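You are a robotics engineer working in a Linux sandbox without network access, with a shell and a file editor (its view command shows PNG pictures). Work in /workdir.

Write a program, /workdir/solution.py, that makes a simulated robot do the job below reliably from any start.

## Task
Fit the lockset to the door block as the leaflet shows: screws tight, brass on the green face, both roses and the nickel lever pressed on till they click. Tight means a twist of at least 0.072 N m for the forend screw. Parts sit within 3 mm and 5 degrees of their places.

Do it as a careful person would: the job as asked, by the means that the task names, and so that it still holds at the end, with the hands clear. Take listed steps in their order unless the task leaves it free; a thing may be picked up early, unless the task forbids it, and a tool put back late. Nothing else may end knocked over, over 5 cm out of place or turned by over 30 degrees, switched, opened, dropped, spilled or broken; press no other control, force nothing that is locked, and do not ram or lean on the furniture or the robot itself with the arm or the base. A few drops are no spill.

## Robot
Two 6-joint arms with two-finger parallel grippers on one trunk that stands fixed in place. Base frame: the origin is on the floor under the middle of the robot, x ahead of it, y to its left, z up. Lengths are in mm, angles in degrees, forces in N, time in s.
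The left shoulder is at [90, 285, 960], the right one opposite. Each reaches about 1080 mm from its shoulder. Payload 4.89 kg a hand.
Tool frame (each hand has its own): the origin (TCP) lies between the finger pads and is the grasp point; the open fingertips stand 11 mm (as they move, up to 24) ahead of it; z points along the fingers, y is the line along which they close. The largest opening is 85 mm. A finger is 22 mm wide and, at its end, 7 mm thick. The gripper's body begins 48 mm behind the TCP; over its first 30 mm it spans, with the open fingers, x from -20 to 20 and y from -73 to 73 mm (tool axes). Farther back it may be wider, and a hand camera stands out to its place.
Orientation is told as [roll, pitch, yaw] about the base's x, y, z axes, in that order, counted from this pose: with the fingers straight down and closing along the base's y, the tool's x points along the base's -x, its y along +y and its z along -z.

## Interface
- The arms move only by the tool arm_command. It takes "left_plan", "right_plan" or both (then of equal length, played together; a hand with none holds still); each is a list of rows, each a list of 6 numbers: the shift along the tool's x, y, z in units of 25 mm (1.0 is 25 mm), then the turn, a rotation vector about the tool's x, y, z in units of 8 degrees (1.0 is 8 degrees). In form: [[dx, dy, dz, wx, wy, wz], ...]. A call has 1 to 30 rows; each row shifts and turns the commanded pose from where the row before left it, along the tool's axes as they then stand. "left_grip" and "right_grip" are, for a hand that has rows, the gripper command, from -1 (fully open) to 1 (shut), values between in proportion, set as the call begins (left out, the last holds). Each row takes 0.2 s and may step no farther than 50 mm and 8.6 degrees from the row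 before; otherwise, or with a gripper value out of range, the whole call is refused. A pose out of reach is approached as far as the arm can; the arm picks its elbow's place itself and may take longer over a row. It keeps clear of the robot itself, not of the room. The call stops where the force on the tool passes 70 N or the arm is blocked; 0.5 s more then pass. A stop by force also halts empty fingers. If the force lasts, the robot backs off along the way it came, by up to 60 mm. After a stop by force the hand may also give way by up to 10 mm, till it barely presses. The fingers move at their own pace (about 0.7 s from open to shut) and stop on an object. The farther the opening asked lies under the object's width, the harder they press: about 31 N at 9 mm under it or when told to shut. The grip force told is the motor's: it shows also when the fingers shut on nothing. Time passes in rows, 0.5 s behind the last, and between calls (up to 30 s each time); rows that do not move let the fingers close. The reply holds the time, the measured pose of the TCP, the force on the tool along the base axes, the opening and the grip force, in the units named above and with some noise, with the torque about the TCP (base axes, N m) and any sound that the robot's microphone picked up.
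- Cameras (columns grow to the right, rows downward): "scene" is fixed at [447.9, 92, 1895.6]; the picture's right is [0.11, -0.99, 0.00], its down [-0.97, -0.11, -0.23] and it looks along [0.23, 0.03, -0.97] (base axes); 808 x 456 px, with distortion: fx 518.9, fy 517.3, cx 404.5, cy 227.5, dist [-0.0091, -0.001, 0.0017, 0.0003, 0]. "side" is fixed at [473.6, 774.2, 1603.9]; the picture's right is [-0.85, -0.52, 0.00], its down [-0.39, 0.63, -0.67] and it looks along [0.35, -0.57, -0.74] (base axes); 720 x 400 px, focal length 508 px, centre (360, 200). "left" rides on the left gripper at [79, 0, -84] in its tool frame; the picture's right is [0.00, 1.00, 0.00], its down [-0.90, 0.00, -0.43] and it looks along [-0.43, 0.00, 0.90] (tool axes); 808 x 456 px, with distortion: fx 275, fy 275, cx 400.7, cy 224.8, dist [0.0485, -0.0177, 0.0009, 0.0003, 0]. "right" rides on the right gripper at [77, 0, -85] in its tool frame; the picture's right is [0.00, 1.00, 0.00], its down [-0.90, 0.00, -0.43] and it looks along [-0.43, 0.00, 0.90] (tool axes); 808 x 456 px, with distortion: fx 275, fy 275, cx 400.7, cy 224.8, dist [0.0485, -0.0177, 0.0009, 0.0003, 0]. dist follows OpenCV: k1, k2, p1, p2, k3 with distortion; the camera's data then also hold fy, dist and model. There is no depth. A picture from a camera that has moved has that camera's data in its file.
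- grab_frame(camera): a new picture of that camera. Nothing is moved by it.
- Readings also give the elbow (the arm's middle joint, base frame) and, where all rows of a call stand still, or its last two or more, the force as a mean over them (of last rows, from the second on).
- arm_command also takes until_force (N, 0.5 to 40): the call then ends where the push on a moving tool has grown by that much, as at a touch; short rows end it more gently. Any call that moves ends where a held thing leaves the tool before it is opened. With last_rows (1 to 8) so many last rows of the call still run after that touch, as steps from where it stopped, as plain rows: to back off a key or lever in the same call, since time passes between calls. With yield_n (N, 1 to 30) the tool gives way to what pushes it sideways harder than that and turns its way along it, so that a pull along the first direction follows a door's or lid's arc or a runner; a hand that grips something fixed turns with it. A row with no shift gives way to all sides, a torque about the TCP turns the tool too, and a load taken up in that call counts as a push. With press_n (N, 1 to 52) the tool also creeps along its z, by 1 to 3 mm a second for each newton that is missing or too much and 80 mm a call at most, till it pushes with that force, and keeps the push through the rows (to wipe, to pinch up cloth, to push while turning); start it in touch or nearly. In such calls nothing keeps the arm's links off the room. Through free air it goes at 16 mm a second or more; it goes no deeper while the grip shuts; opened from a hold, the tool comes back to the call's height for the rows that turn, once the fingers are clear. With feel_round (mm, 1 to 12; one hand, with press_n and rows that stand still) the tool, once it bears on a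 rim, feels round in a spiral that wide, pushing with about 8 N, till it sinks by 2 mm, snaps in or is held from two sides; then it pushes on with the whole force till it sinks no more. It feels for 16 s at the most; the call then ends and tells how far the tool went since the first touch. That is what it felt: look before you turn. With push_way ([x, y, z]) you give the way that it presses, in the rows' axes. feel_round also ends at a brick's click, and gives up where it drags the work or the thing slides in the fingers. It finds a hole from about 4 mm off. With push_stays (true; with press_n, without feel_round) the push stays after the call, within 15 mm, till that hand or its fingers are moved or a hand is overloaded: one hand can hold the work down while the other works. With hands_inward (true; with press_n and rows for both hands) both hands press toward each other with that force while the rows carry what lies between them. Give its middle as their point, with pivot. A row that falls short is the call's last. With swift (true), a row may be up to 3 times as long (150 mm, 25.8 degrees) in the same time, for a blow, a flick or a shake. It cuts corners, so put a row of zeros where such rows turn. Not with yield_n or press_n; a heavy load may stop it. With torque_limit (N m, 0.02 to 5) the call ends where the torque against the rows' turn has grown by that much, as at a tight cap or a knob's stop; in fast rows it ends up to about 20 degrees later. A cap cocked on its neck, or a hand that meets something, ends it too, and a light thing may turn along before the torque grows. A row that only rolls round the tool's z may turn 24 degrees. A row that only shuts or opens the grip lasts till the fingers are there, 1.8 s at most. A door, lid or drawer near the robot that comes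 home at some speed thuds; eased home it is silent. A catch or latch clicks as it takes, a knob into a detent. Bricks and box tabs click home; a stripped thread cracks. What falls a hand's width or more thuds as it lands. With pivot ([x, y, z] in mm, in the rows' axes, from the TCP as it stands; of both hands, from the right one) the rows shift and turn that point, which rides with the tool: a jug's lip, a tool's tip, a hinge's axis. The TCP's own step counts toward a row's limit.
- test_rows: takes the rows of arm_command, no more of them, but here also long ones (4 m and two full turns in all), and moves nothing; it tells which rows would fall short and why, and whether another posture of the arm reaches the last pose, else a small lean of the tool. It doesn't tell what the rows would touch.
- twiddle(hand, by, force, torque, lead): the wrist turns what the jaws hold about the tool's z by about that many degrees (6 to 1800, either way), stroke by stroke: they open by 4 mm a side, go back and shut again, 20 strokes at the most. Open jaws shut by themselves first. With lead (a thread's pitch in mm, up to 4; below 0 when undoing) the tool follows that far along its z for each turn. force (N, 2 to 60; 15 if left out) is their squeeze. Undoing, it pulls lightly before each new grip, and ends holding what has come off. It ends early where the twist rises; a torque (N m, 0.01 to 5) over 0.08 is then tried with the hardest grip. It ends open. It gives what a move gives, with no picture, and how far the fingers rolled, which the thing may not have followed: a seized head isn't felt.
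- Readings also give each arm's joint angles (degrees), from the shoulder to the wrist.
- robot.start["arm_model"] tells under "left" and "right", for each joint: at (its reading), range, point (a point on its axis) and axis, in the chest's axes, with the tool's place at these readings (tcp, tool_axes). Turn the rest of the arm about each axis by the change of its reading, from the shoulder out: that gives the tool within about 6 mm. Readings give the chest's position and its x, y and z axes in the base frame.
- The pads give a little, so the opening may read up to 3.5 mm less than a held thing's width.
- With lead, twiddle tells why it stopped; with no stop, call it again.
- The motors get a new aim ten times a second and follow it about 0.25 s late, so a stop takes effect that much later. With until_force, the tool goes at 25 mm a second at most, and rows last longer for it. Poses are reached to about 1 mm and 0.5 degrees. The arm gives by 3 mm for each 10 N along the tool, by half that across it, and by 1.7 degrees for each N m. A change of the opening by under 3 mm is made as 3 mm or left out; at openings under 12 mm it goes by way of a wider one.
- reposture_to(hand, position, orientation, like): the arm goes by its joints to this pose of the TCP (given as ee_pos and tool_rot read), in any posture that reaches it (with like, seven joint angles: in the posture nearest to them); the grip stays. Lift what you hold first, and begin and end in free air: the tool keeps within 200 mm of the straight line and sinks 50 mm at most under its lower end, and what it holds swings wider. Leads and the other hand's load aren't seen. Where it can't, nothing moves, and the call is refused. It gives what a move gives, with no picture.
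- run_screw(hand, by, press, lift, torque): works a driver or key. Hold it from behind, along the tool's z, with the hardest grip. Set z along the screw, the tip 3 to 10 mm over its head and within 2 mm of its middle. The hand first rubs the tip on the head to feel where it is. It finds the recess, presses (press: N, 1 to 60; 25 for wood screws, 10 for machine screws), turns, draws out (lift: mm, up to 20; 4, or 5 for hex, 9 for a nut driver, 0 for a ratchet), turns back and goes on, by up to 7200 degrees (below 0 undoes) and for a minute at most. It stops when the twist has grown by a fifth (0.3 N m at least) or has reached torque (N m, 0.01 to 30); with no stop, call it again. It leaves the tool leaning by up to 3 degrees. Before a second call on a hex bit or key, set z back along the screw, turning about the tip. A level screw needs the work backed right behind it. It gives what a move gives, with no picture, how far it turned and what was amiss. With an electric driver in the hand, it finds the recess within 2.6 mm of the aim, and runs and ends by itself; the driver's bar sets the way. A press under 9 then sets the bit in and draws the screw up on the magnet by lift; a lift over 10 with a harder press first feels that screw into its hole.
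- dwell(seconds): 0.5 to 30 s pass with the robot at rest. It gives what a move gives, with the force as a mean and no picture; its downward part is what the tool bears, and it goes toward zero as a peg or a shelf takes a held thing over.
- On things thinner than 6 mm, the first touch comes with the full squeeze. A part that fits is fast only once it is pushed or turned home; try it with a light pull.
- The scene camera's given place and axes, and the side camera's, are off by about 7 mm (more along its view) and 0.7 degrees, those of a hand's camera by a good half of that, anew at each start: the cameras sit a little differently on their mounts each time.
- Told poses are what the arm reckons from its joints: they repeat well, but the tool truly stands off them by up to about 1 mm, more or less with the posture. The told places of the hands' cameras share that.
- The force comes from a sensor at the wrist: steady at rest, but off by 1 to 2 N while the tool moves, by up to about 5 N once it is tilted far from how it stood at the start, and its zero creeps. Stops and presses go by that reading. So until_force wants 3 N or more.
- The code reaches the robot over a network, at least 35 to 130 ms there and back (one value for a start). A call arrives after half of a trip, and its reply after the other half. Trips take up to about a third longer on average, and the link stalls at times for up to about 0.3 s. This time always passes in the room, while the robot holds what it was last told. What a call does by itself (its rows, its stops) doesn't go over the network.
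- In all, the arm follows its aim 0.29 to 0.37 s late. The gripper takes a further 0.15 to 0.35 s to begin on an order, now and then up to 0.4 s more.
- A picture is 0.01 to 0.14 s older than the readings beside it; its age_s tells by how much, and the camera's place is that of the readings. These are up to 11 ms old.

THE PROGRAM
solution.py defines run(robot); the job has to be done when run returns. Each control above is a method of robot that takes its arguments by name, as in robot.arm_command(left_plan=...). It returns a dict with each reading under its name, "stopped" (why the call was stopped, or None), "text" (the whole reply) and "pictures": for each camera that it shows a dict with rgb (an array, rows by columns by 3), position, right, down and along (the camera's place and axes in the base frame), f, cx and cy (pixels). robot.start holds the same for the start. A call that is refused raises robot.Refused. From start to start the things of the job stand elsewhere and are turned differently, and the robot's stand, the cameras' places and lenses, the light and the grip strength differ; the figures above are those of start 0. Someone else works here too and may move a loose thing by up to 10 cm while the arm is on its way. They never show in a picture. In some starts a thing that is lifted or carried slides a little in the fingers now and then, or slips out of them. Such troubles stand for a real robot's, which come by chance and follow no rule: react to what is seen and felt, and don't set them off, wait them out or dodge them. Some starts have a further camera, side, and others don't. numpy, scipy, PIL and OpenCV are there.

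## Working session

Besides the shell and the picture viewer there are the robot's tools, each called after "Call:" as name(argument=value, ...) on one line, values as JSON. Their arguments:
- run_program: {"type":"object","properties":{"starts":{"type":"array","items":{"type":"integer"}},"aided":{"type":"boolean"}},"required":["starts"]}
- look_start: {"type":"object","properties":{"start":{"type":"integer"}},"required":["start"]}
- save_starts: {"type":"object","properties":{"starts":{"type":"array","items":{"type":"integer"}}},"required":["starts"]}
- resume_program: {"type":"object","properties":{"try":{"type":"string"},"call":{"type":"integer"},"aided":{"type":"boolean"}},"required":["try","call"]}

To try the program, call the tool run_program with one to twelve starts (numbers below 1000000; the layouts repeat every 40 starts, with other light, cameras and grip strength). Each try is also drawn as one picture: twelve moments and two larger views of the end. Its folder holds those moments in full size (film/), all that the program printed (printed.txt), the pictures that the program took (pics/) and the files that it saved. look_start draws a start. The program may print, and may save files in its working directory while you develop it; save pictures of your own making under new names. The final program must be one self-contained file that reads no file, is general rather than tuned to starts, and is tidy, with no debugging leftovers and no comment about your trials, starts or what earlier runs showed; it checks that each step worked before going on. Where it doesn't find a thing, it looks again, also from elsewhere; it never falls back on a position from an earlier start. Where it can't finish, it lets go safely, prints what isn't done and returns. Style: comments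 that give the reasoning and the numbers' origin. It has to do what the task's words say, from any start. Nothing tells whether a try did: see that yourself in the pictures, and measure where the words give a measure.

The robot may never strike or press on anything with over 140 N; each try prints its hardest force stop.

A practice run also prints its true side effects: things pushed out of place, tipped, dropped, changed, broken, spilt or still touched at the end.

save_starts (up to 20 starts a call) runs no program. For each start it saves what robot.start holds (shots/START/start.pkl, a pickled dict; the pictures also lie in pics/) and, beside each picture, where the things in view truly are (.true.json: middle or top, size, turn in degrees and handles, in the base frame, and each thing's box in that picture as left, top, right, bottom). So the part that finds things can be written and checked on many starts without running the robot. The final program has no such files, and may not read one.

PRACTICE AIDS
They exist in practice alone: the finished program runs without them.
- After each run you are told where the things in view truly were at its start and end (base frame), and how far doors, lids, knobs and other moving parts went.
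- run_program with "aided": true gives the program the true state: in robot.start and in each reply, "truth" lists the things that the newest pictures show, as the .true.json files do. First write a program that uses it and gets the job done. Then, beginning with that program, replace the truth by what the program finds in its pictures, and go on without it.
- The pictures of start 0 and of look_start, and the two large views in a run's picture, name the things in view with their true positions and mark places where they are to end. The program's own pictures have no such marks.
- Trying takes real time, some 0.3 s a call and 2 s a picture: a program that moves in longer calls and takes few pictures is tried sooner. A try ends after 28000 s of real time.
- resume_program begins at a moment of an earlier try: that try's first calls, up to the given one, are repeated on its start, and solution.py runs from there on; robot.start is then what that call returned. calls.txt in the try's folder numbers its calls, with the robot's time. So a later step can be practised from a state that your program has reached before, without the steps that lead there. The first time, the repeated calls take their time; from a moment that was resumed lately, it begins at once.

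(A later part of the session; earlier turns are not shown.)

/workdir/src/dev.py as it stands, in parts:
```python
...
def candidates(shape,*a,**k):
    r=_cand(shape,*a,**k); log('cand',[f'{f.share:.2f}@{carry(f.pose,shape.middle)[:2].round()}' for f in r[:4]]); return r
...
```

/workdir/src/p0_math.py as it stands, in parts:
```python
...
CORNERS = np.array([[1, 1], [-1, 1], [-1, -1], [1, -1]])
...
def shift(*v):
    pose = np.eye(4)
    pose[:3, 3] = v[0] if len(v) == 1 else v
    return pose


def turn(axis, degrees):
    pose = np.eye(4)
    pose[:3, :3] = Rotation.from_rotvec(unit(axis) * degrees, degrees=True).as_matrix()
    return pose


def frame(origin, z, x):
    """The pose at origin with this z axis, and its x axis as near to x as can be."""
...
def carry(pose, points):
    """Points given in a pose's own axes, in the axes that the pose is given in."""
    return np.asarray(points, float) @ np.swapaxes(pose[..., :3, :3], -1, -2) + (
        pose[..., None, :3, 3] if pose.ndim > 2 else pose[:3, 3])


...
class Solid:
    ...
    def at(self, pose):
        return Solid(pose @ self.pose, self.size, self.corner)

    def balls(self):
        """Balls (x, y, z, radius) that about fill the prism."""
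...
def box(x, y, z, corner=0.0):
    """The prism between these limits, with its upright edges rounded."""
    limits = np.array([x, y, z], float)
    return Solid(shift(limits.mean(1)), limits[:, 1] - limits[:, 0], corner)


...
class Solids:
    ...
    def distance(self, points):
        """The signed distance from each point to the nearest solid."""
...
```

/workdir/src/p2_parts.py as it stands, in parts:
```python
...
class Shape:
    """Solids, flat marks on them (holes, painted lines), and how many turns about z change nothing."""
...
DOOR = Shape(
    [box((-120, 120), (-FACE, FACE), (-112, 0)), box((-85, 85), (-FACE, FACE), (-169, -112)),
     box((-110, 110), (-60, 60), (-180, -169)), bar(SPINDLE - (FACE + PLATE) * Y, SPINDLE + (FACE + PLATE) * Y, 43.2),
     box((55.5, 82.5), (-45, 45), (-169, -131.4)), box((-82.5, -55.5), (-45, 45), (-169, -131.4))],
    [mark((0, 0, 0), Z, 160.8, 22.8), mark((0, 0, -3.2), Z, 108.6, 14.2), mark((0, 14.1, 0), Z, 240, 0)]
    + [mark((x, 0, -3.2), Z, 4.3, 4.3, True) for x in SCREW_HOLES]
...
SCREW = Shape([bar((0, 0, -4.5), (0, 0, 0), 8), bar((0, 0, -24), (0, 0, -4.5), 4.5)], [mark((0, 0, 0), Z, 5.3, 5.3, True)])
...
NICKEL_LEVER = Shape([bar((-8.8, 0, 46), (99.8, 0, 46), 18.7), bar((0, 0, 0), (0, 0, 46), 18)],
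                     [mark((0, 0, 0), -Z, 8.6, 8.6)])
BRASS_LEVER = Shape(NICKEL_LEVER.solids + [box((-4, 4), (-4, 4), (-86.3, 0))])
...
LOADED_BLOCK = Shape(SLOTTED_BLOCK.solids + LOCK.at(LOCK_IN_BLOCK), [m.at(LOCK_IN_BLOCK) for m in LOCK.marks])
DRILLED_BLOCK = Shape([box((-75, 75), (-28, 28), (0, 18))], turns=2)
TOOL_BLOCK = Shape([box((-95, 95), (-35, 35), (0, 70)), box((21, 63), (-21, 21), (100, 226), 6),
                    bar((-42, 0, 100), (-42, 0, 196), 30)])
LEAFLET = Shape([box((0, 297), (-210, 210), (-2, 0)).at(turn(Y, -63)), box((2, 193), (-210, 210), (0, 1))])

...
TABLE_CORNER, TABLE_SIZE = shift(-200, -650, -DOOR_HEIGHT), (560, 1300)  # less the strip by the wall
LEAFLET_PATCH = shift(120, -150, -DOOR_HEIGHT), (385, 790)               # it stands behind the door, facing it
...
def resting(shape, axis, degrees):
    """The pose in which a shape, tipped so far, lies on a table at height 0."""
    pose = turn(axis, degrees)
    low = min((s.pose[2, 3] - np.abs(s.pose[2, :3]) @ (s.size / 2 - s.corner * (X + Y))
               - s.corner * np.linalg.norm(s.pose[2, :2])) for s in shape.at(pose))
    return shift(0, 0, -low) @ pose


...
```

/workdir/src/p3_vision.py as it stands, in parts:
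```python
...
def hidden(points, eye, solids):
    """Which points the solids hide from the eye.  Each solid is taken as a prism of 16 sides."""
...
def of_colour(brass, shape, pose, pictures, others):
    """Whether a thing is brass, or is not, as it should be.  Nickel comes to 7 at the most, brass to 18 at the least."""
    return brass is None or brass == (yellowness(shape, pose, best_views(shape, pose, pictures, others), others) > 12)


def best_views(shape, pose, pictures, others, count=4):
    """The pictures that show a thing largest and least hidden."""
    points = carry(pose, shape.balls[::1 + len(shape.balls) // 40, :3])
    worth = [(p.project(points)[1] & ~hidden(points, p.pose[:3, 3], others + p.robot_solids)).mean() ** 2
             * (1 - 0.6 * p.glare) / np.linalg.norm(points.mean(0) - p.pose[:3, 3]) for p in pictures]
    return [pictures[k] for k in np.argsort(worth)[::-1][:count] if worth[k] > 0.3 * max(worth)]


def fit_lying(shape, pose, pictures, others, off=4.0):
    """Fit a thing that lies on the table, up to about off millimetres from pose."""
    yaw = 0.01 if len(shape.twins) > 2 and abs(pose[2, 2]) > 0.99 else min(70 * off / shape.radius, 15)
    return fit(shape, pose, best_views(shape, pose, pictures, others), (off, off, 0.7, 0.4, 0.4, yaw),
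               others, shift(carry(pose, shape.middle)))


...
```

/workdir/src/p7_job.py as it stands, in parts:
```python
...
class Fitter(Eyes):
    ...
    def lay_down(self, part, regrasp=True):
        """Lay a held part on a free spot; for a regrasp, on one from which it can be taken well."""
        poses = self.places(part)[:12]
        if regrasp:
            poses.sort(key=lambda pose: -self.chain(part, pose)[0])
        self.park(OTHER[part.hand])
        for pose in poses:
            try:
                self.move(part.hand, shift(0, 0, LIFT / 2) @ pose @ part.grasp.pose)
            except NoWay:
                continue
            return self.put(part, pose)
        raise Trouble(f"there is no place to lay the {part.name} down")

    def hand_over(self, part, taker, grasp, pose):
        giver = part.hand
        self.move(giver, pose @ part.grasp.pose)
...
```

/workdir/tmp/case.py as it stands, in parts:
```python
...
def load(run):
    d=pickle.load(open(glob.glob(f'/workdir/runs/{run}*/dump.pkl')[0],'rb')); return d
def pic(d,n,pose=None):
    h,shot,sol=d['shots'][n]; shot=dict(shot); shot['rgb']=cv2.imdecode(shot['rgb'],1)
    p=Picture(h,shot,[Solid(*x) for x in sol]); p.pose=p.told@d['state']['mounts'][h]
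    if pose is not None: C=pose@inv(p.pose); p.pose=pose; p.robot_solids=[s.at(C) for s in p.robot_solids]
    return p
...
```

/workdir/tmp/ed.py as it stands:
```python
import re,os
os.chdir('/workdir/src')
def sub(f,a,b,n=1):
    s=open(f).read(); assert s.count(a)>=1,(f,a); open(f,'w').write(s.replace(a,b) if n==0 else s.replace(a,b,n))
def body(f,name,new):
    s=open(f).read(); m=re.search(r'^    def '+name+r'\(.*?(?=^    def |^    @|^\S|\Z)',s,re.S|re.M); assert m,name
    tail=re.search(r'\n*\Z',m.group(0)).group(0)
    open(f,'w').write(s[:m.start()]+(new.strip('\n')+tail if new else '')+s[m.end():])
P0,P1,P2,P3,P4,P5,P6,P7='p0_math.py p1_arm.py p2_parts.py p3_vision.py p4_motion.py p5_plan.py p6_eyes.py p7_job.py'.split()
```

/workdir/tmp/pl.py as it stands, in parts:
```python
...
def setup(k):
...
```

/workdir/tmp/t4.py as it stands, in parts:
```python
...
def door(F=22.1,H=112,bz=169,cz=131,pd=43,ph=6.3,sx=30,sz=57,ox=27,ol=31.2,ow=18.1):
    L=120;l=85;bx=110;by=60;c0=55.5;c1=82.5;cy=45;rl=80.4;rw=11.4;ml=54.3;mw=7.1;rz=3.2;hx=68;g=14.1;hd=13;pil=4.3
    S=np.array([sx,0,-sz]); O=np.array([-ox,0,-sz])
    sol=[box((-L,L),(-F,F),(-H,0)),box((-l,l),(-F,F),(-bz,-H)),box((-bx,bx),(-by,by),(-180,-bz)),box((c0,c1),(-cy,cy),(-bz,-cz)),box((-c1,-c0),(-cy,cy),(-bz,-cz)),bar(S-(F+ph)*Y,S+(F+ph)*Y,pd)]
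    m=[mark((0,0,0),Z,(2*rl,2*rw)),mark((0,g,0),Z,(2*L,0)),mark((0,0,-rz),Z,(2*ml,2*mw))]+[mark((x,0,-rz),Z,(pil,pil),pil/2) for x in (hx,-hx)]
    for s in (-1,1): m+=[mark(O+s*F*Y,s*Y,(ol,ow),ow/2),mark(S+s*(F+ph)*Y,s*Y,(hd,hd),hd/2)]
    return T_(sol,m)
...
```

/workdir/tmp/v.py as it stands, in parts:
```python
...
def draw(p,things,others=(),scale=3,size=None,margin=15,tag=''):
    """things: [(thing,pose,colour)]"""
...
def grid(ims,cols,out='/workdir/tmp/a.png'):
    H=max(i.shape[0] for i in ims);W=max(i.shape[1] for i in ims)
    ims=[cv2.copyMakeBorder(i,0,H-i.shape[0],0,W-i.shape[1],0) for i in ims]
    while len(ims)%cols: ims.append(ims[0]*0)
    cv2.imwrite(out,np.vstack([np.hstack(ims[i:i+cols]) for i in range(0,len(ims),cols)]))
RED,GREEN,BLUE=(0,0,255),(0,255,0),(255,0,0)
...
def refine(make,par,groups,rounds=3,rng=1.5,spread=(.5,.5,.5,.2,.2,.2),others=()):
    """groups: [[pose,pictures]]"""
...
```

View /workdir/tmp/a.png

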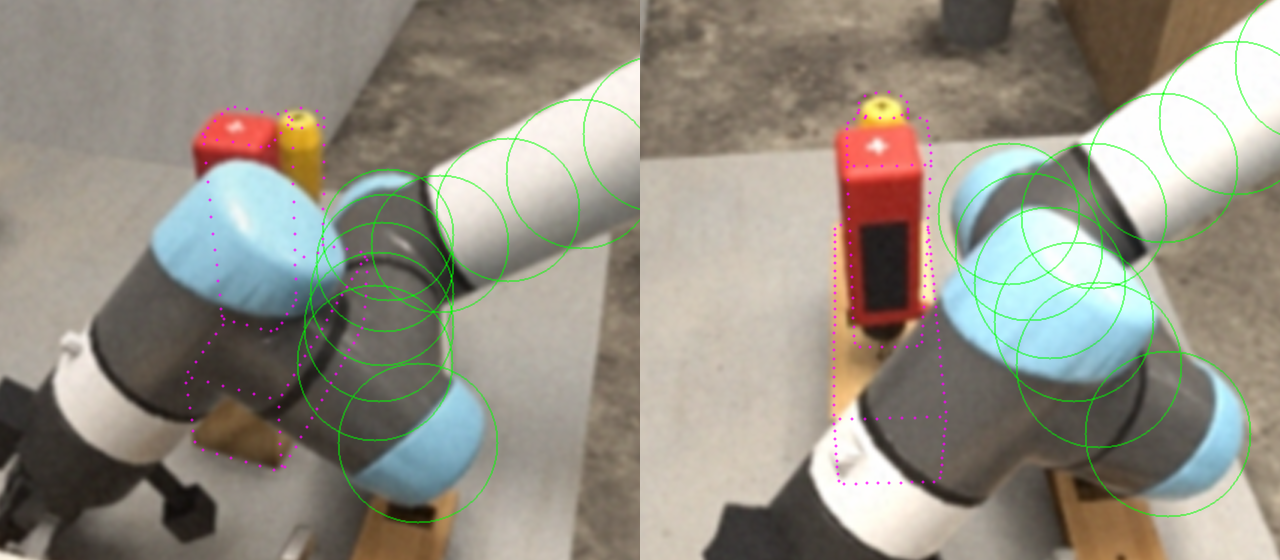

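```bash
cd /workdir; cat tmp/case.py; cat tmp/pl.py; awk '$1>=38 && $1<=48' runs/053_start8/log.txt | cut -c1-200
```

```text
from v import *
def load(run):
    d=pickle.load(open(glob.glob(f'/workdir/runs/{run}*/dump.pkl')[0],'rb')); return d
def pic(d,n,pose=None):
    h,shot,sol=d['shots'][n]; shot=dict(shot); shot['rgb']=cv2.imdecode(shot['rgb'],1)
    p=Picture(h,shot,[Solid(*x) for x in sol]); p.pose=p.told@d['state']['mounts'][h]
    if pose is not None: C=pose@inv(p.pose); p.pose=pose; p.robot_solids=[s.at(C) for s in p.robot_solids]
    return p
def case(d,k):
    c=d['cases'][k]; return c,Shape([Solid(*x) for x in c['shape'][0]],[Solid(*x) for x in c['shape'][1]]),[pic(d,n,P) for n,P in c['pics']],[Solid(*x) for x in c['others']]
if __name__=='__main__':
    d=load(sys.argv[1]); ims=[]
    for a in sys.argv[2:]:
        if a[0]=='p': ims.append(cv2.resize(bgr(pic(d,int(a[1:]))),(640,360))); continue
        c,sh,ps,ot=case(d,int(a))
        for p,(n,_) in zip(ps,c['pics']): ims.append(draw(p,[(sh,c['fit'],RED)],ot,size=(400,360),margin=25,tag=f"c{a} p{n} {c['share']:.2f}"))
    grid(ims,min(len(ims),4 if ims[0].shape[1]==400 else 2))
from v import *
import v
for f in ('p4_motion','p5_plan'): exec(compile(open(f'/workdir/src/{f}.py').read(),f'/workdir/src/{f}.py','exec'))
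from t4 import lever_pose
LAY=pickle.load(open('layouts.pkl','rb'))
class R_:
    def __init__(s,k): s.start=pickle.load(open(f'/workdir/shots/{k}/start.pkl','rb'))
def setup(k):
    D,T=LAY[k]
    b=Cell(R_(k)); b.door=D; b.unknown=0; at=lambda t,z,dy=0: shift(*t['centre'][:2],z)@turn(Z,t['yaw']+dy)
    P=b.parts; F=b.furniture
    P[0].pose=at(T['mortise lock'][0],810.8,90); F[2].pose=at(T['mortise lock'][0],720,90)
    for p,t in zip(P[1:3],T['forend screw']): p.pose=at(t,720,SY)@p.rests[0]@shift(0,0,12); p.pose[2,3]=720+p.rests[0][2,3]
    P[3].pose=at(T['nickel rose'][0],720); P[5].pose=at(T['brass rose'][0],720); P[4].pose=at(T['thumbturn cylinder'][0],766,90)
    for p,br in ((P[6],1),(P[7],0)): t=T[p.name][0]; p.pose=lever_pose(t['centre'],t['yaw'],br)
    F[0].pose=at(T['leaflet'][0],720,90)@shift(-96,0,0) if 'leaflet' in T else D@shift(245,250,-180)
    t=T.get('electric cross screwdriver',[None])[0]
    if t: F[1].pose=at(t,720,180)@shift(-42,0,0)
    F[3].pose=at(T['drilled block'][0],720) if 'drilled block' in T else D@shift(-90,-180,-180)@turn(Z,90)
    return b
SY=0
if __name__=='__main__':
  for k in [int(a) for a in sys.argv[1:]]:
    b=setup(k); out=f'{k}:'; t0=time.time(); blk=b.furniture[2]
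    for i,p in enumerate(b.parts):
        if i==6:
            old=blk.pose; goals,cost=b.near(old,160,3000); ok=gaps(blk.shape,goals,b.sweep(p))>6
            if gaps(blk.shape,old[None],b.sweep(p))[0]<4:
                try: h,g,tw,goal=b.shove(blk,goals[ok],cost[ok]/5); out+=f' [blk {h[0]} {apart(old,goal)[0]:.0f},{apart(old,goal)[1]:.0f}]'; blk.pose=goal
                except NoWay: out+=' [blk NOWAY]'
        if i==7: p.fitters=('right',)
        w,ch=b.chain(p)
        out+=f" {i}"+(''.join(s[0][0] for s in ch)+f'{w:.0f}' if ch else f"NONE({len(b.picks(p,p.grasps,p.pose,b.solids(p)))})")
        p.pose=b.homes(p)[0]; p.fitted=True
        if i in (3,5): out+=f"p{max(b.presses(p,h)[0] for h in HANDS):.0f}"
        if i==6 and apart(old,blk.pose)[0]>40:
            goals,cost=b.near(old,38,600)
            try: h,g,tw,goal=b.shove(blk,goals,cost/5); out+=f' [back {h[0]} {apart(old,goal)[0]:.0f}]'; blk.pose=goal
            except NoWay: out+=' [back NOWAY]'
    out+=f" P{b.presses(b.parts[6],'left')[0]:.0f},{b.presses(b.parts[7],'right')[0]:.0f}"
    print(out,f'{time.time()-t0:.0f}s',flush=True)
  38     97   cand ['0.76@[1147.  339.]', '0.34@[1071.   97.]']
  38     97  seek leaflet 16 [1071.4  330.1  721.2] E[  15.7    2.5 -132.4]
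  38     97   cand ['0.67@[ 862. -316.]', '0.51@[ 862. -325.]', '0.37@[934. 209.]', '0.35@[732. -94.]']
  38     97  seek tool block 16 None 
  38     97   cand ['0.85@[918. 209.]', '0.75@[918. 209.]', '0.35@[ 732. -151.]', '0.31@[1046.  254.]']
  38     97  seek slotted block 16 [917.8 209.2 718.8] E[ 0.8  1.1 -1.2]
  38     97   cand ['0.86@[ 730. -150.]', '0.46@[ 731. -228.]', '0.44@[ 739. -258.]', '0.35@[1038.  201.]']
  38     97  seek drilled block 16 [ 730.2 -150.3  720. ] E[ 0.2 -0.2 -0. ]
  38     97   cand ['0.76@[736. 272.]', '0.43@[682. 257.]', '0.38@[699. 323.]']
  38     97  seek brass lever 16 [694.8 259.5 729.5] E[ 0.6 -0.6  0.5]
  38     97   cand ['0.64@[ 746. -361.]', '0.62@[1046.  498.]', '0.57@[1090.  162.]', '0.49@[ 754. -288.]']
  43    118    cand ['0.62@[ 746. -361.]', '0.56@[ 768. -328.]', '0.35@[ 758. -357.]', '0.34@[ 759. -322.]']
  43    118   remeasure [ 776.5 -320.1  729.2] [pic16r pic17r] Fit([ 776.5 -320.1  729.9] 0.62 n267) tilt 90.2 E[ 0.  -0.7  0.6]
  48    135    cand ['0.77@[1098.  542.]', '0.59@[1066.  532.]', '0.47@[1037.  476.]', '0.40@[1067.  565.]']
  48    135   remeasure [1081.8  534.9  730.1] [pic18l pic19l] Fit([1141.8  514.9  729.4] 0.77 n93) tilt 90.0 E[329.9 897.2   0.3]
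  48    135  seek nickel lever 20 [1141.8  514.9  729.4] E[329.9 897.2   0.3]
  48    135   cand ['0.81@[ 782. -110.]', '0.41@[ 746. -355.]', '0.37@[ 753. -385.]', '0.36@[1037.  454.]']
  48    135  seek thumbturn cylinder 20 [ 781.7 -109.9  766.3] E[-0.2  0.   0.3]
  48    135   cand ['0.89@[638. -73.]', '0.61@[638. -73.]', '0.39@[ 751. -326.]', '0.38@[ 755. -342.]']
  48    135  seek nickel rose 20 [637.6 -73.1 719.7] E[ 0.6 -0.1 -0.3]
  48    135   cand ['0.89@[785. 414.]', '0.63@[785. 414.]']
  48    135  seek brass rose 20 [784.7 413.8 719.6] E[ 0.7 -0.2 -0.4]
  48    135   cand ['0.77@[ 771. -279.]', '0.77@[980. -87.]', '0.49@[ 771. -279.]']
  48    135  seek far forend screw 20 [ 769.8 -270.   725.3] E[0.1 0.2 0.9]
  48    135   cand ['0.77@[980. -87.]', '0.57@[987. -85.]']
  48    135  seek near forend screw 20 [971.5 -88.7 724.6] E[ 0.1 -0.   0.2]
  48    135 > fit_part mortise lock
  48    135  > clear_way mortise lock
  48    135  chain 22.0 l
  48    135  > take mortise lock left G(w10 z[0.0, 0.0, -1.0] f1) [917.8 208.8 809.6]
```

```bash
cd /workdir/tmp; sed -n 1,60p v.py; cat > nl.py <<'E'
from case import *
d=load('053_start8'); st=d['state']; ims=[]
ot=[s for sh,k in ((LEAFLET,8),(TOOL_BLOCK,9)) for s in sh.at(st['parts'][k][0])]
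for ns,mid in (((16,17),(746,-361)),((18,19),(1098,542))):
    ps=[pic(d,n) for n in ns]
    f=candidates(NICKEL_LEVER,[resting(NICKEL_LEVER,X,-90),resting(NICKEL_LEVER,X,90)],ps,ot,(shift(mid[0]-90,mid[1]-90,720),(180,180)),False)[0]
    for p in ps: ims.append(draw(p,[(NICKEL_LEVER,f.pose,RED),(LEAFLET,st['parts'][8][0],(0,255,0))],ot[2:],size=(500,400),margin=25,tag=f'{f.share:.2f}'))
    for p in ps: ims.append(draw(p,[(NICKEL_LEVER,f.pose,RED)],ot,size=(500,400),margin=25,tag=f'{f.share:.2f}'))
grid([ims[k] for k in (2,3,6,7,4,5)],3)
E
python nl.py
```

```text
import glob,pickle,time,sys,json
for f in ('p0_math','p1_arm','p2_parts','p3_vision'):
    exec(compile(open(f'/workdir/src/{f}.py').read(),f'/workdir/src/{f}.py','exec'))
import os
if os.path.exists("/workdir/tmp/a.png"): os.remove("/workdir/tmp/a.png")
np.set_printoptions(precision=2,suppress=True,linewidth=200)
def tool_of(r,h):
    pose = shift(r[h + "_ee_pos"]); pose[:3, :3] = Rotation.from_euler("xyz", r[h + "_tool_rot"], degrees=True).as_matrix() @ TOOL_DOWN; return pose
S0=pickle.load(open('/workdir/shots/0/start.pkl','rb'))
MOUNT0={h:inv(tool_of(S0,h))@frame(S0['pictures'][h]['position'],S0['pictures'][h]['along'],S0['pictures'][h]['right']) for h in HANDS}
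CAL0={h:pose_of(np.r_[c[3:],c[:3]]) for h,c in pickle.load(open('/workdir/tmp/cal0.pkl','rb')).items()}
def old(n,opening=85):
    a,b=n.split('/'); r=pickle.load(open(f'/workdir/runs/{a}_start0/{b}.pkl','rb'))
    h,shot=list(r['pictures'].items())[0]
    p=Picture(h,shot,[]); p.tool=p.told@inv(MOUNT0[h]); p.robot_solids=[s.at(p.tool) for s in hand_solids(opening)]; p.pose=p.told@CAL0[h]; p.truth=r.get('truth'); return p
def survey(k):
    out,truth=pickle.load(open(glob.glob(f'/workdir/runs/02[78]_start{k}/survey.pkl')[0],'rb'))
    ps=[]
    for h,shot,T,oj in out:
        sol=arm_solids(h,joints_for(h,T),T,85)+arm_solids(OTHER[h],oj,forward(OTHER[h],oj)[1][0],85)
        ps.append(Picture(h,shot,sol))
    return ps,truth
def bgr(p): return np.uint8(np.clip(cv2.cvtColor(p.lab,cv2.COLOR_Lab2BGR)*255,0,255))
def draw(p,things,others=(),scale=3,size=None,margin=15,tag=''):
    """things: [(thing,pose,colour)]"""
    eye=p.pose[:3,3]; allp=[]
    for t,pose,c in things:
        pts=p.lines(t,pose,list(others))[0]; k=slice(None)
        allp.append((p.project(pts[k])[0],c))
    a=np.concatenate([x for x,c in allp])
    if len(a)==0: a=np.array([[0,0],p.size])
    lo=np.maximum(a.min(0)-margin,0).astype(int); hi=np.minimum(a.max(0)+margin,p.size).astype(int)
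    if size: scale=min(size[0]/(hi-lo)[0],size[1]/(hi-lo)[1])
    im=cv2.warpAffine(bgr(p),np.float32([[scale,0,-lo[0]*scale],[0,scale,-lo[1]*scale]]),size or tuple(((hi-lo)*scale).astype(int)),flags=cv2.INTER_CUBIC)
    for x,c in allp:
        for u in (x-lo)*scale: cv2.circle(im,tuple(np.int32(u*8)),8,c,-1,cv2.LINE_AA,3)
    cv2.putText(im,tag,(3,14),0,0.5,(255,0,255),1)
    return im
def grid(ims,cols,out='/workdir/tmp/a.png'):
    H=max(i.shape[0] for i in ims);W=max(i.shape[1] for i in ims)
    ims=[cv2.copyMakeBorder(i,0,H-i.shape[0],0,W-i.shape[1],0) for i in ims]
    while len(ims)%cols: ims.append(ims[0]*0)
    cv2.imwrite(out,np.vstack([np.hstack(ims[i:i+cols]) for i in range(0,len(ims),cols)]))
RED,GREEN,BLUE=(0,0,255),(0,255,0),(255,0,0)

class T_:
    def __init__(s,solids,marks=()): s.solids=solids; s.marks=list(marks)
def refine(make,par,groups,rounds=3,rng=1.5,spread=(.5,.5,.5,.2,.2,.2),others=()):
    """groups: [[pose,pictures]]"""
    par=dict(par)
    def sc(q,blur):
        t=make(**q); v=np.concatenate([Edges(t,P,ps,list(others),P,np.ones(6),5).nearness(np.zeros(6),blur)[0].max(1) for P,ps in groups]); return v.mean()
    for r in range(rounds):
        for g in groups: g[0]=fit(make(**par),g[0],g[1],spread,others).pose
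        for k in par:
            c=np.linspace(-1,1,7)*rng/2**r; v=np.array([sc({**par,k:par[k]+d},0.9) for d in c]); i=v.argmax()
            w=np.clip(v-(v.max()-0.4*(v.max()-v.min()+1e-9)),0,None); par[k]=round(float(par[k]+(w*c).sum()/w.sum()),2)
        print(round(sc(par,0.9),3),par)
    return par
CEN={'brass lever':(45.5,0,-15.5),'nickel lever':(45.5,0,27.75),'thumbturn cylinder':(0,0,-9),'mortise lock':(0,0,-30.3),'forend screw':(0,0,-12),'brass rose':(0,0,5),'nickel rose':(0,0,5),'leaflet':(96,0,0)}
```

View /workdir/tmp/a.png

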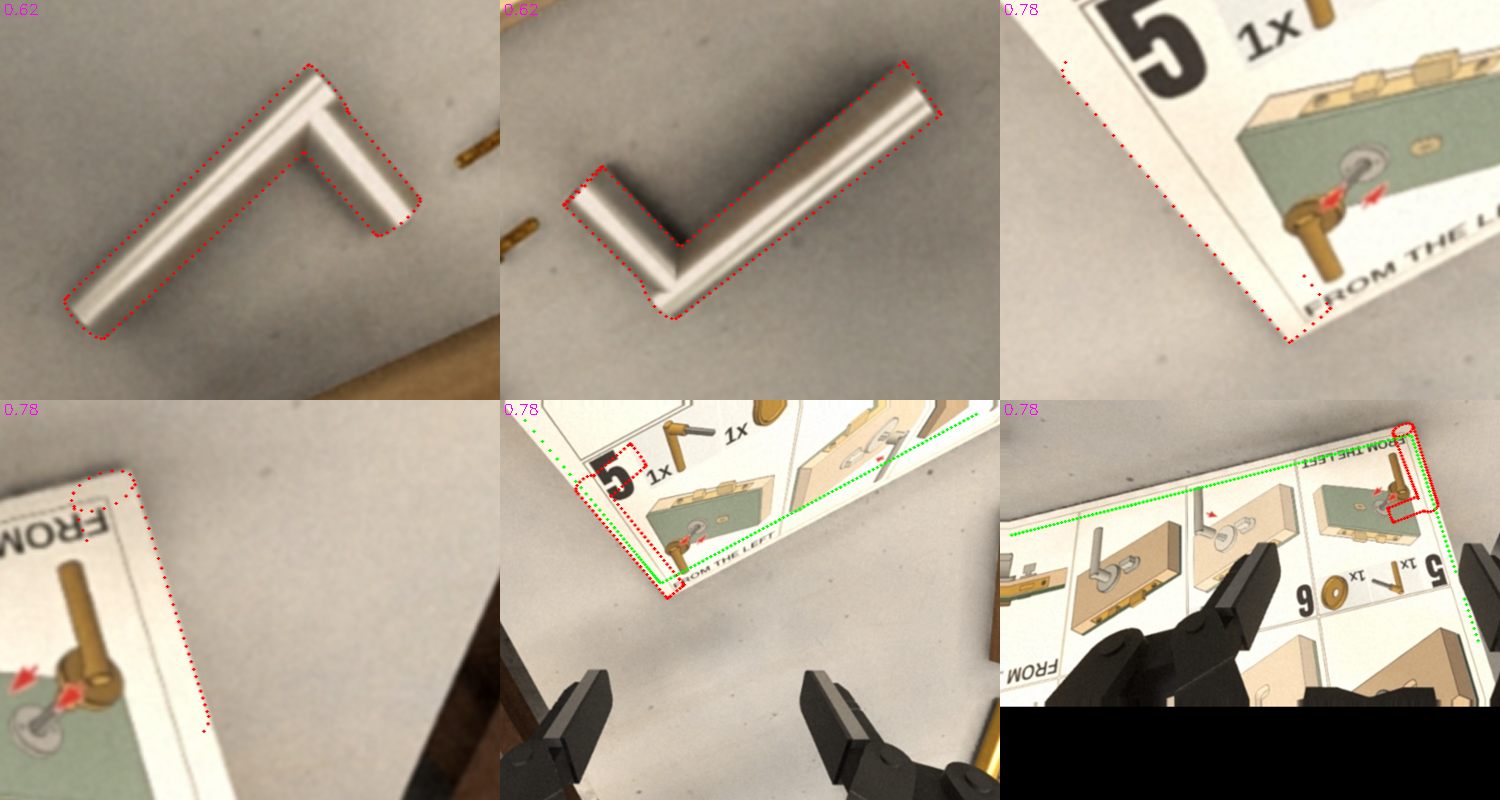

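```bash
cd /workdir; ls runs/*/dump.pkl | tr '\n' ' '; echo; for f in runs/0[345]*/log.txt; do echo "$(echo $f | cut -d/ -f2) $(awk '$2<260' $f | grep -B1 -m1 'seek leaflet' | sed -E 's/ +/ /g; s/^ ?[0-9]+ [0-9]+//' | tr '\n' ' ' | cut -c1-150)"; done | grep seek; for f in runs/0[345]*/log.txt; do echo "$(echo $f | cut -d/ -f2) $(awk '$2<260' $f | grep -B1 -m1 'seek tool' | sed -E 's/ +/ /g; s/^ ?[0-9]+ [0-9]+//' | tr '\n' ' ' | cut -c1-150)"; done | grep seek
```

```text
runs/031_start0/dump.pkl runs/035_start0/dump.pkl runs/036_start1/dump.pkl runs/036_start2/dump.pkl runs/036_start3/dump.pkl runs/036_start4/dump.pkl runs/037_start1/dump.pkl runs/037_start2/dump.pkl runs/037_start4/dump.pkl runs/043_start0/dump.pkl runs/043_start1/dump.pkl runs/043_start10/dump.pkl runs/043_start19/dump.pkl runs/043_start2/dump.pkl runs/044_start12/dump.pkl runs/044_start14/dump.pkl runs/044_start3/dump.pkl runs/044_start4/dump.pkl runs/052_start4/dump.pkl runs/053_start0/dump.pkl runs/053_start23/dump.pkl runs/053_start29/dump.pkl runs/053_start8/dump.pkl 
031_start0  cand ['0.75@[1105. 319.]', '0.47@[1103. 427.]', '0.30@[1084. 323.]']  seek leaflet 16 [1028. 314.4 722.9] E[ 1.9 1.4 -132.1] 
036_start1  cand ['0.78@[1074. 181.]', '0.37@[1091. 134.]']  seek leaflet 16 [996.6 177.6 724.8] E[ 0.5 -0.5 -130.3] 
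036_start2  cand ['0.84@[1093. 408.]', '0.35@[986. 392.]', '0.32@[1045. 393.]']  seek leaflet 16 [1015.5 405.3 720.8] E[ 2.4 1.3 -134.3] 
036_start3  cand ['0.72@[1017. 285.]']  seek leaflet 16 [939.5 297.2 723. ] E[ 1.4 1.1 -132.6] 
036_start4  cand ['0.68@[1100. 304.]']  seek leaflet 16 [1025.4 309.8 721.2] E[ 16.1 1.2 -131.3] 
037_start1  cand ['0.82@[1075. 181.]']  seek leaflet 16 [996.5 177.7 725. ] E[ 0.4 -0.3 -130.8] 
037_start2  cand ['0.37@[894. 415.]', '0.35@[896. 365.]', '0.34@[893. 480.]']  seek leaflet 16 None  
037_start4  cand ['0.69@[1100. 304.]']  seek leaflet 16 [1025.5 308.6 721.3] E[ 16.3 0.5 -131.1] 
043_start0  cand ['0.74@[1104. 319.]', '0.49@[1102. 427.]']  seek leaflet 16 [1027.5 315. 723.4] E[ 1.3 2.1 -130.7] 
043_start1  cand ['0.47@[1074. 187.]']  seek leaflet 16 None  
043_start10  cand ['0.72@[1038. 359.]', '0.40@[1050. 491.]']  seek leaflet 16 [961.1 367.2 723. ] E[ 1.7 2.7 -132.2] 
043_start19  cand ['0.71@[1108. 309.]', '0.31@[1072. 358.]']  seek leaflet 16 [1034.4 325.9 719.8] E[ 4. -1.5 -133.4] 
043_start2  cand ['0.84@[1093. 408.]', '0.32@[896. 386.]']  seek leaflet 16 [1015. 405.5 720.9] E[ 1.9 1.6 -134.5] 
044_start12  cand ['0.77@[1037. 226.]', '0.35@[996. 353.]']  seek leaflet 16 [962.5 205.7 724.1] E[ 1.3 1.4 -130.9] 
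044_start14  cand ['0.67@[1060. 242.]', '0.41@[1046. 349.]', '0.32@[1039. 412.]']  seek leaflet 16 None  
044_start3  cand ['0.74@[1017. 285.]']  seek leaflet 16 [939.4 297. 723.4] E[ 1.3 0.9 -132.6] 
044_start4  cand ['0.80@[1086. 303.]']  seek leaflet 16 [1008.8 308.2 726.1] E[ -0.4 -0. -128.9] 
053_start0  cand ['0.74@[1105. 319.]', '0.50@[1102. 431.]']  seek leaflet 16 [1027.9 314.6 723. ] E[ 1.8 1.6 -131.6] 
053_start23  cand ['0.67@[1136. 185.]', '0.31@[1064. 193.]']  seek leaflet 16 None  
053_start29  cand ['0.87@[1141. 287.]']  seek leaflet 16 [1064.8 298.1 724.7] E[ -0.1 0.2 -129.9] 
053_start8  cand ['0.76@[1147. 339.]', '0.34@[1071. 97.]']  seek leaflet 16 [1071.4 330.1 721.2] E[ 15.7 2.5 -132.4] 
031_start0  cand ['0.71@[ 934. -206.]', '0.56@[ 938. -215.]']  seek tool block 16 [ 936.6 -210.8 719.2]  
036_start1  cand ['0.72@[ 976. -378.]', '0.55@[ 979. -386.]', '0.33@[879. 85.]', '0.30@[880. 85.]']  seek tool block 16 [ 978.1 -382.2 719.4]  
036_start2  cand ['0.68@[ 836. -280.]', '0.52@[ 834. -289.]', '0.36@[886. 220.]', '0.30@[840. 216.]']  seek tool block 16 [ 835.8 -284.9 716.8]  
036_start3  cand ['0.66@[ 933. -293.]', '0.55@[ 931. -302.]', '0.38@[822. 271.]', '0.35@[819. 270.]']  seek tool block 16 [ 932.5 -298.6 719.4]  
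036_start4  cand ['0.75@[ 991. -131.]', '0.55@[ 992. -140.]', '0.32@[891. 222.]']  seek tool block 16 [ 992.8 -136.2 718.5]  
037_start1  cand ['0.73@[ 976. -377.]', '0.56@[ 979. -386.]', '0.30@[879. 85.]']  seek tool block 16 [ 978.5 -382.2 718.9]  
037_start2  cand ['0.72@[ 837. -282.]', '0.57@[ 834. -290.]', '0.36@[886. 221.]', '0.31@[892. 221.]']  seek tool block 21 [ 836.2 -286.9 715.1]  
037_start4  cand ['0.72@[ 991. -131.]', '0.54@[ 992. -140.]', '0.33@[891. 231.]']  seek tool block 16 [ 992.7 -135.9 718.9]  
043_start0  cand ['0.71@[ 934. -206.]', '0.57@[ 938. -215.]', '0.32@[858. 348.]']  seek tool block 16 [ 936.6 -210.8 718.9]  
043_start1  cand ['0.69@[ 976. -377.]', '0.50@[ 979. -386.]', '0.32@[878. 85.]', '0.31@[840. 78.]']  seek tool block 21 [ 978.5 -381.5 717.3]  
043_start10  cand ['0.70@[ 918. -220.]', '0.56@[ 916. -229.]', '0.39@[819. 245.]', '0.35@[827. 247.]']  seek tool block 16 [ 917.7 -224.6 719.5]  
043_start19  cand ['0.74@[ 932. -232.]', '0.55@[ 928. -240.]', '0.31@[890. 267.]', '0.30@[899. 264.]']  seek tool block 16 [ 930.6 -237.4 719.2]  
043_start2  cand ['0.53@[ 834. -289.]', '0.42@[ 833. -295.]', '0.33@[886. 208.]', '0.32@[887. 208.]']  seek tool block 16 [ 834.9 -284.8 717.8]  
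044_start12  cand ['0.69@[ 949. -255.]', '0.56@[ 950. -264.]', '0.31@[819. 169.]']  seek tool block 16 None  
044_start14  cand ['0.70@[ 874. -362.]', '0.53@[ 876. -371.]', '0.32@[879. 162.]']  seek tool block 16 None  
044_start3  cand ['0.68@[ 933. -294.]', '0.56@[ 931. -303.]', '0.37@[822. 271.]', '0.34@[819. 270.]']  seek tool block 16 None  
044_start4  cand ['0.75@[ 991. -131.]', '0.55@[ 992. -140.]', '0.32@[892. 222.]']  seek tool block 16 [ 992.6 -136.2 718.8]  
053_start0  cand ['0.57@[ 938. -215.]', '0.52@[ 936. -212.]']  seek tool block 16 None  
053_start23  cand ['0.73@[ 979. -313.]', '0.61@[ 980. -322.]']  seek tool block 16 [ 980.1 -317.1 719.3]  
053_start29  cand ['0.73@[1052. -233.]', '0.52@[1051. -242.]', '0.38@[1050. -269.]', '0.37@[1049. -278.]']  seek tool block 16 [1052.3 -238.1 718.3]  
053_start8  cand ['0.67@[ 862. -316.]', '0.51@[ 862. -325.]', '0.37@[934. 209.]', '0.35@[732. -94.]']  seek tool block 16 None  
```

```bash
cd /workdir/tmp; cat > lf.py <<'E'
from case import *
ims=[]
for run in ('053_start29','044_start4','053_start8'):
    d=load(run); st=d['state']; ps=[pic(d,n) for n in range(16)]; P=st['parts'][8][0]
    for p in best_views(LEAFLET,P,ps,[],2): ims.append(draw(p,[(LEAFLET,P,RED)],[],size=(520,400),margin=15,tag=run))
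grid(ims,3)
E
python lf.py
```

```text
(no output)
```

View /workdir/tmp/a.png

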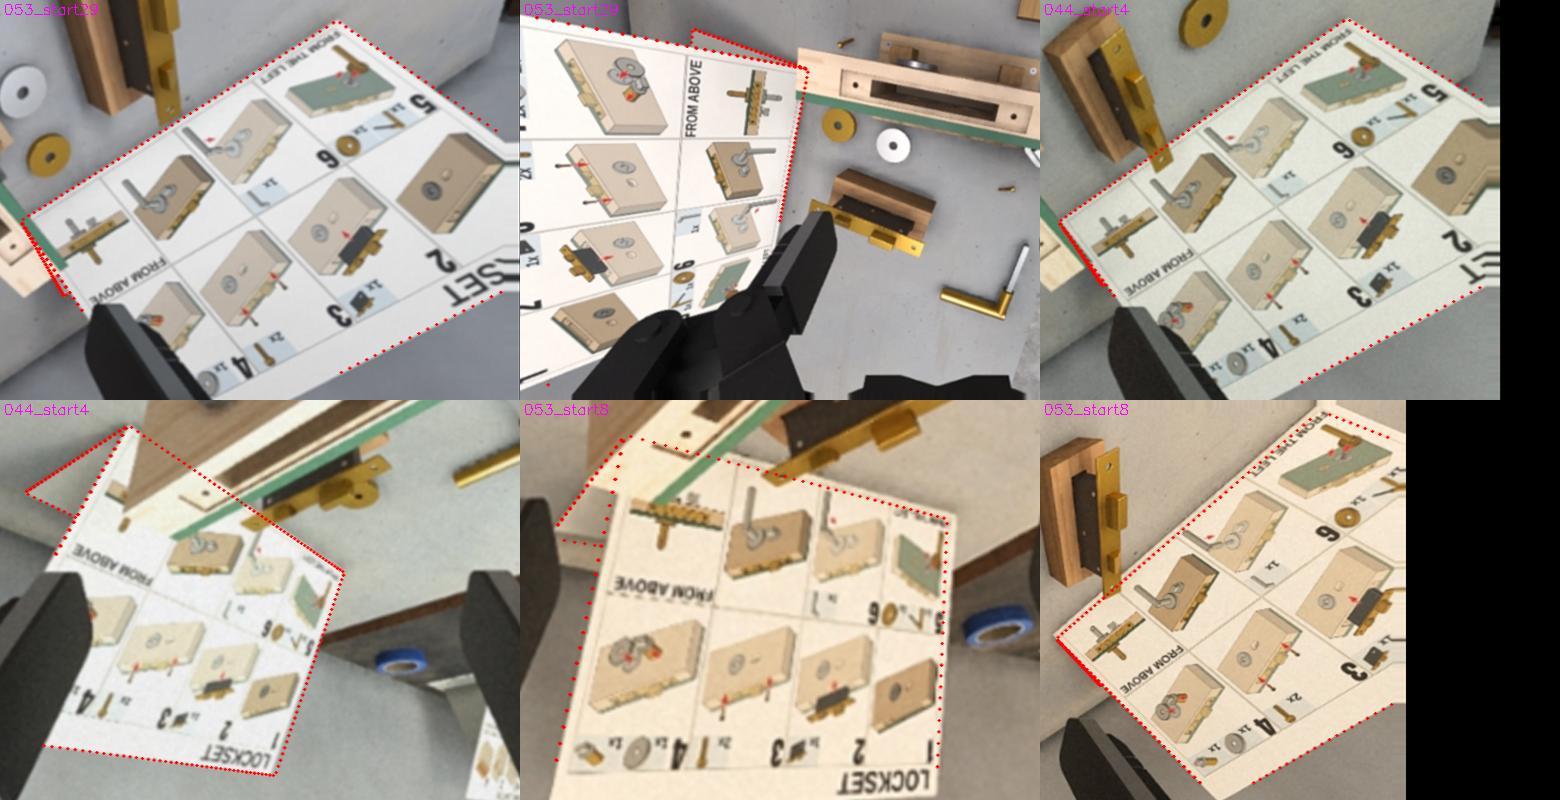

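```bash
cd /workdir/tmp; cat > lf2.py <<'E'
from case import *
groups=[]
for run in ('053_start29','044_start4','044_start12','043_start10','043_start2','037_start1','053_start0'):
    d=load(run); st=d['state']; ps=[pic(d,n) for n in range(16)]; P=st['parts'][8][0].copy()
    P=frame((*P[:2,3],720),Z,P[:3,0]); groups.append([P,best_views(LEAFLET,P,ps,[],3)])
def make(lift,ang,L,W,base,x0): return Shape([box((0,L),(-W,W),(-2,0)).at(shift(0,0,lift)@turn(Y,-ang)), box((x0,base),(-W,W),(0,1))])
refine(make,dict(lift=4.5,ang=63,L=297,W=210,base=193,x0=2),groups,3,3,(3,3,.3,.1,.1,1))
for g in groups: print(g[0][2,3])
E
python lf2.py
```

```text
0.754 {'lift': 3.97, 'ang': 62.07, 'L': 298.94, 'W': 209.66, 'base': 194.77, 'x0': 3.0}
0.786 {'lift': 4.06, 'ang': 61.68, 'L': 299.67, 'W': 209.49, 'base': 195.54, 'x0': 2.99}
0.815 {'lift': 4.15, 'ang': 61.41, 'L': 299.9, 'W': 209.49, 'base': 195.9, 'x0': 3.2}
719.6714310143002
720.1887093425826
721.4331501880864
720.9441981252936
718.6352231556972
720.3731309210069
722.8174184602316
```

```bash
cd /workdir/tmp; sed -i 's/^refine(make.*/par=refine(make,dict(lift=4,ang=60,L=300,W=209.5,base=196,x0=3),groups,3,2,(5,5,.3,.1,.1,1)); par=refine(make,par,groups,2,1.5,(3,3,.3,.1,.1,1))/' lf2.py; python lf2.py
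```

```text
0.841 {'lift': 4.31, 'ang': 60.13, 'L': 300.13, 'W': 209.63, 'base': 194.46, 'x0': 3.69}
0.852 {'lift': 4.3, 'ang': 60.11, 'L': 300.17, 'W': 209.67, 'base': 193.92, 'x0': 4.18}
0.859 {'lift': 4.26, 'ang': 60.1, 'L': 300.24, 'W': 209.72, 'base': 193.71, 'x0': 4.42}
0.861 {'lift': 4.23, 'ang': 60.08, 'L': 300.28, 'W': 209.74, 'base': 193.63, 'x0': 5.3}
0.863 {'lift': 4.23, 'ang': 60.07, 'L': 300.29, 'W': 209.77, 'base': 193.03, 'x0': 5.6}
721.1973947239551
721.8311692478665
722.6099219983278
722.3354682592375
719.9743590948117
722.0122244431878
719.5135711763432
```

```bash
cd /workdir/tmp; cat > e10.py <<'E'
from ed import *
sub(P2,"LEAFLET = Shape([box((0, 297), (-210, 210), (-2, 0)).at(turn(Y, -63)), box((2, 193), (-210, 210), (0, 1))])",
 "LEAFLET = Shape([box((0, 300), (-210, 210), (-2, 0)).at(shift(0, 0, 5.5) @ turn(Y, -60)), box((5, 193), (-210, 210), (0, 1))])")
sub(P3,'''        for pose in poses:
            seen = fit_lying(shape, pose, pictures, others, 4.0 if shape is not LEAFLET else 10.0)
            apart_from_others = solid.distance(carry(seen.pose, shape.balls[:, :3])).min() > 0
            if seen.share > 0.3 and apart_from_others and of_colour(brass, shape, seen.pose, pictures, others):
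                found.append(seen)
''','''        for pose in poses:
            seen = fit_lying(shape, pose, pictures, others, 4.0)
            if shape.radius > 125 and seen.share > 0.25:   # it was sought in larger steps, and may have settled beside its place
                seen = max([seen] + [fit_lying(shape, seen.pose @ shift(*off, 0), pictures, others, 6.0) for off in 8 * CORNERS],
                           key=lambda seen: seen.share)
            points = carry(seen.pose, shape.balls[:, :3])
            in_the_open = solid.distance(points).min() > 0 and hidden(points, points[0] + 2000 * Z, others).mean() < 0.3
            if seen.share > 0.3 and in_the_open and of_colour(brass, shape, seen.pose, pictures, others):
                found.append(seen)
''')
E
python e10.py; cat > sv.py <<'E'
from case import *
import pl
print(LEAFLET.radius,TOOL_BLOCK.radius,LOADED_BLOCK.radius,DRILLED_BLOCK.radius,BRASS_LEVER.radius)
for run in sys.argv[1:]:
    k=int(run.split('start')[1])%40; d=load(run); st=d['state']; ps=[pic(d,n) for n in range(16)]; b=pl.setup(k); door=st['door']; t0=time.time()
    ot=DOOR.at(door@shift(0,0,-1)); out=run[4:]
    for p in b.furniture+sorted(b.parts[1:2]+b.parts[3:],key=lambda p:-p.shape.radius):
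        patch,yaws=(door@TABLE_CORNER,TABLE_SIZE),(0,360); sh=LOADED_BLOCK if p is b.furniture[2] else p.shape
        if sh is LEAFLET: patch,yaws=(door@LEAFLET_PATCH[0],LEAFLET_PATCH[1]),(-35,35)
        c=candidates(sh,p.rests,ps,ot,patch,p.brass,yaws)
        def err(f):
            P=[q.pose for q in b.parts[1:3]] if sh is SCREW else [p.pose]
            return min(np.linalg.norm((carry(f.pose,sh.middle)-carry(Q,sh.middle))[:2]) for Q in P)
        good=[f for f in c if err(f)<(7 if sh is not LEAFLET else 40)]; bad=[f for f in c if err(f)>30]
        out+=f" {p.name[:1]+p.name.split()[-1][:2]}:"+(f"{good[0].share*100:.0f}" if good else '--')+'/'+(f"{bad[0].share*100:.0f}" if bad else '-')+(f"e{err(good[0]):.0f}" if good and err(good[0])>2.5 else '')+('!' if c and good and c[0] is not good[0] else '')
        ot+=sh.at(good[0].pose if good else p.pose)
    print(out,f'{time.time()-t0:.0f}s',flush=True)
E
(python sv.py 053_start8 053_start0 053_start23 053_start29 044_start12 044_start14 044_start3 044_start4 > o1.txt &  python sv.py 043_start1 043_start2 043_start10 043_start19 037_start2 037_start4 036_start4 036_start3 > o2.txt; wait); cat o1.txt o2.txt
```

```text
273.5398879383758 149.11152247867184 101.8159064975558 73.6804193347711 122.77635598346289
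start8 lle:--/91 tbl:67/37 sbl:85/37 dbl:86/46 ble:76/43 nle:64/66! tcy:79/49 nro:89/47 bro:89/- fsc:79/-e3 32s
start0 lle:--/93 tbl:71/31e3 sbl:86/- dbl:88/36 ble:82/42 nle:61/38 tcy:79/41 nro:88/34 bro:92/- fsc:84/38e3 28s
273.5398879383758 149.11152247867184 101.8159064975558 73.6804193347711 122.77635598346289
start1 lle:--/88 tbl:--/74 sbl:--/79 dbl:--/88 ble:--/76 nle:--/59 tcy:--/75 nro:--/84 bro:--/83 fsc:--/78 30s
start2 lle:58/90e33! tbl:68/41 sbl:85/36 dbl:92/38 ble:83/39 nle:60/64! tcy:80/44 nro:87/45 bro:84/- fsc:79/- 34s
start10 lle:90/51 tbl:72/39 sbl:85/32 dbl:91/43 ble:79/59 nle:57/37 tcy:77/31 nro:90/- bro:88/- fsc:78/- 22sTraceback (most recent call last):
  File "/workdir/tmp/sv.py", line 14, in <module>
    good=[f for f in c if err(f)<(7 if sh is not LEAFLET else 40)]; bad=[f for f in c if err(f)>30]
                          ~~~^^^
  File "/workdir/tmp/sv.py", line 13, in err
    return min(np.linalg.norm((carry(f.pose,sh.middle)-carry(Q,sh.middle))[:2]) for Q in P)
  File "/workdir/tmp/sv.py", line 13, in <genexpr>
    return min(np.linalg.norm((carry(f.pose,sh.middle)-carry(Q,sh.middle))[:2]) for Q in P)
                                                       ~~~~~^^^^^^^^^^^^^
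  File "/workdir/src/p0_math.py", line 66, in carry
    return np.asarray(points, float) @ np.swapaxes(pose[..., :3, :3], -1, -2) + (
                                                   ~~~~^^^^^^^^^^^^^
TypeError: 'NoneType' object is not subscriptable
Traceback (most recent call last):
  File "/workdir/tmp/sv.py", line 14, in <module>
    good=[f for f in c if err(f)<(7 if sh is not LEAFLET else 40)]; bad=[f for f in c if err(f)>30]
                          ~~~^^^
  File "/workdir/tmp/sv.py", line 13, in err
    return min(np.linalg.norm((carry(f.pose,sh.middle)-carry(Q,sh.middle))[:2]) for Q in P)
  File "/workdir/tmp/sv.py", line 13, in <genexpr>
    return min(np.linalg.norm((carry(f.pose,sh.middle)-carry(Q,sh.middle))[:2]) for Q in P)
                                                       ~~~~~^^^^^^^^^^^^^
  File "/workdir/src/p0_math.py", line 66, in carry
    return np.asarray(points, float) @ np.swapaxes(pose[..., :3, :3], -1, -2) + (
                                                   ~~~~^^^^^^^^^^^^^
TypeError: 'NoneType' object is not subscriptable
```

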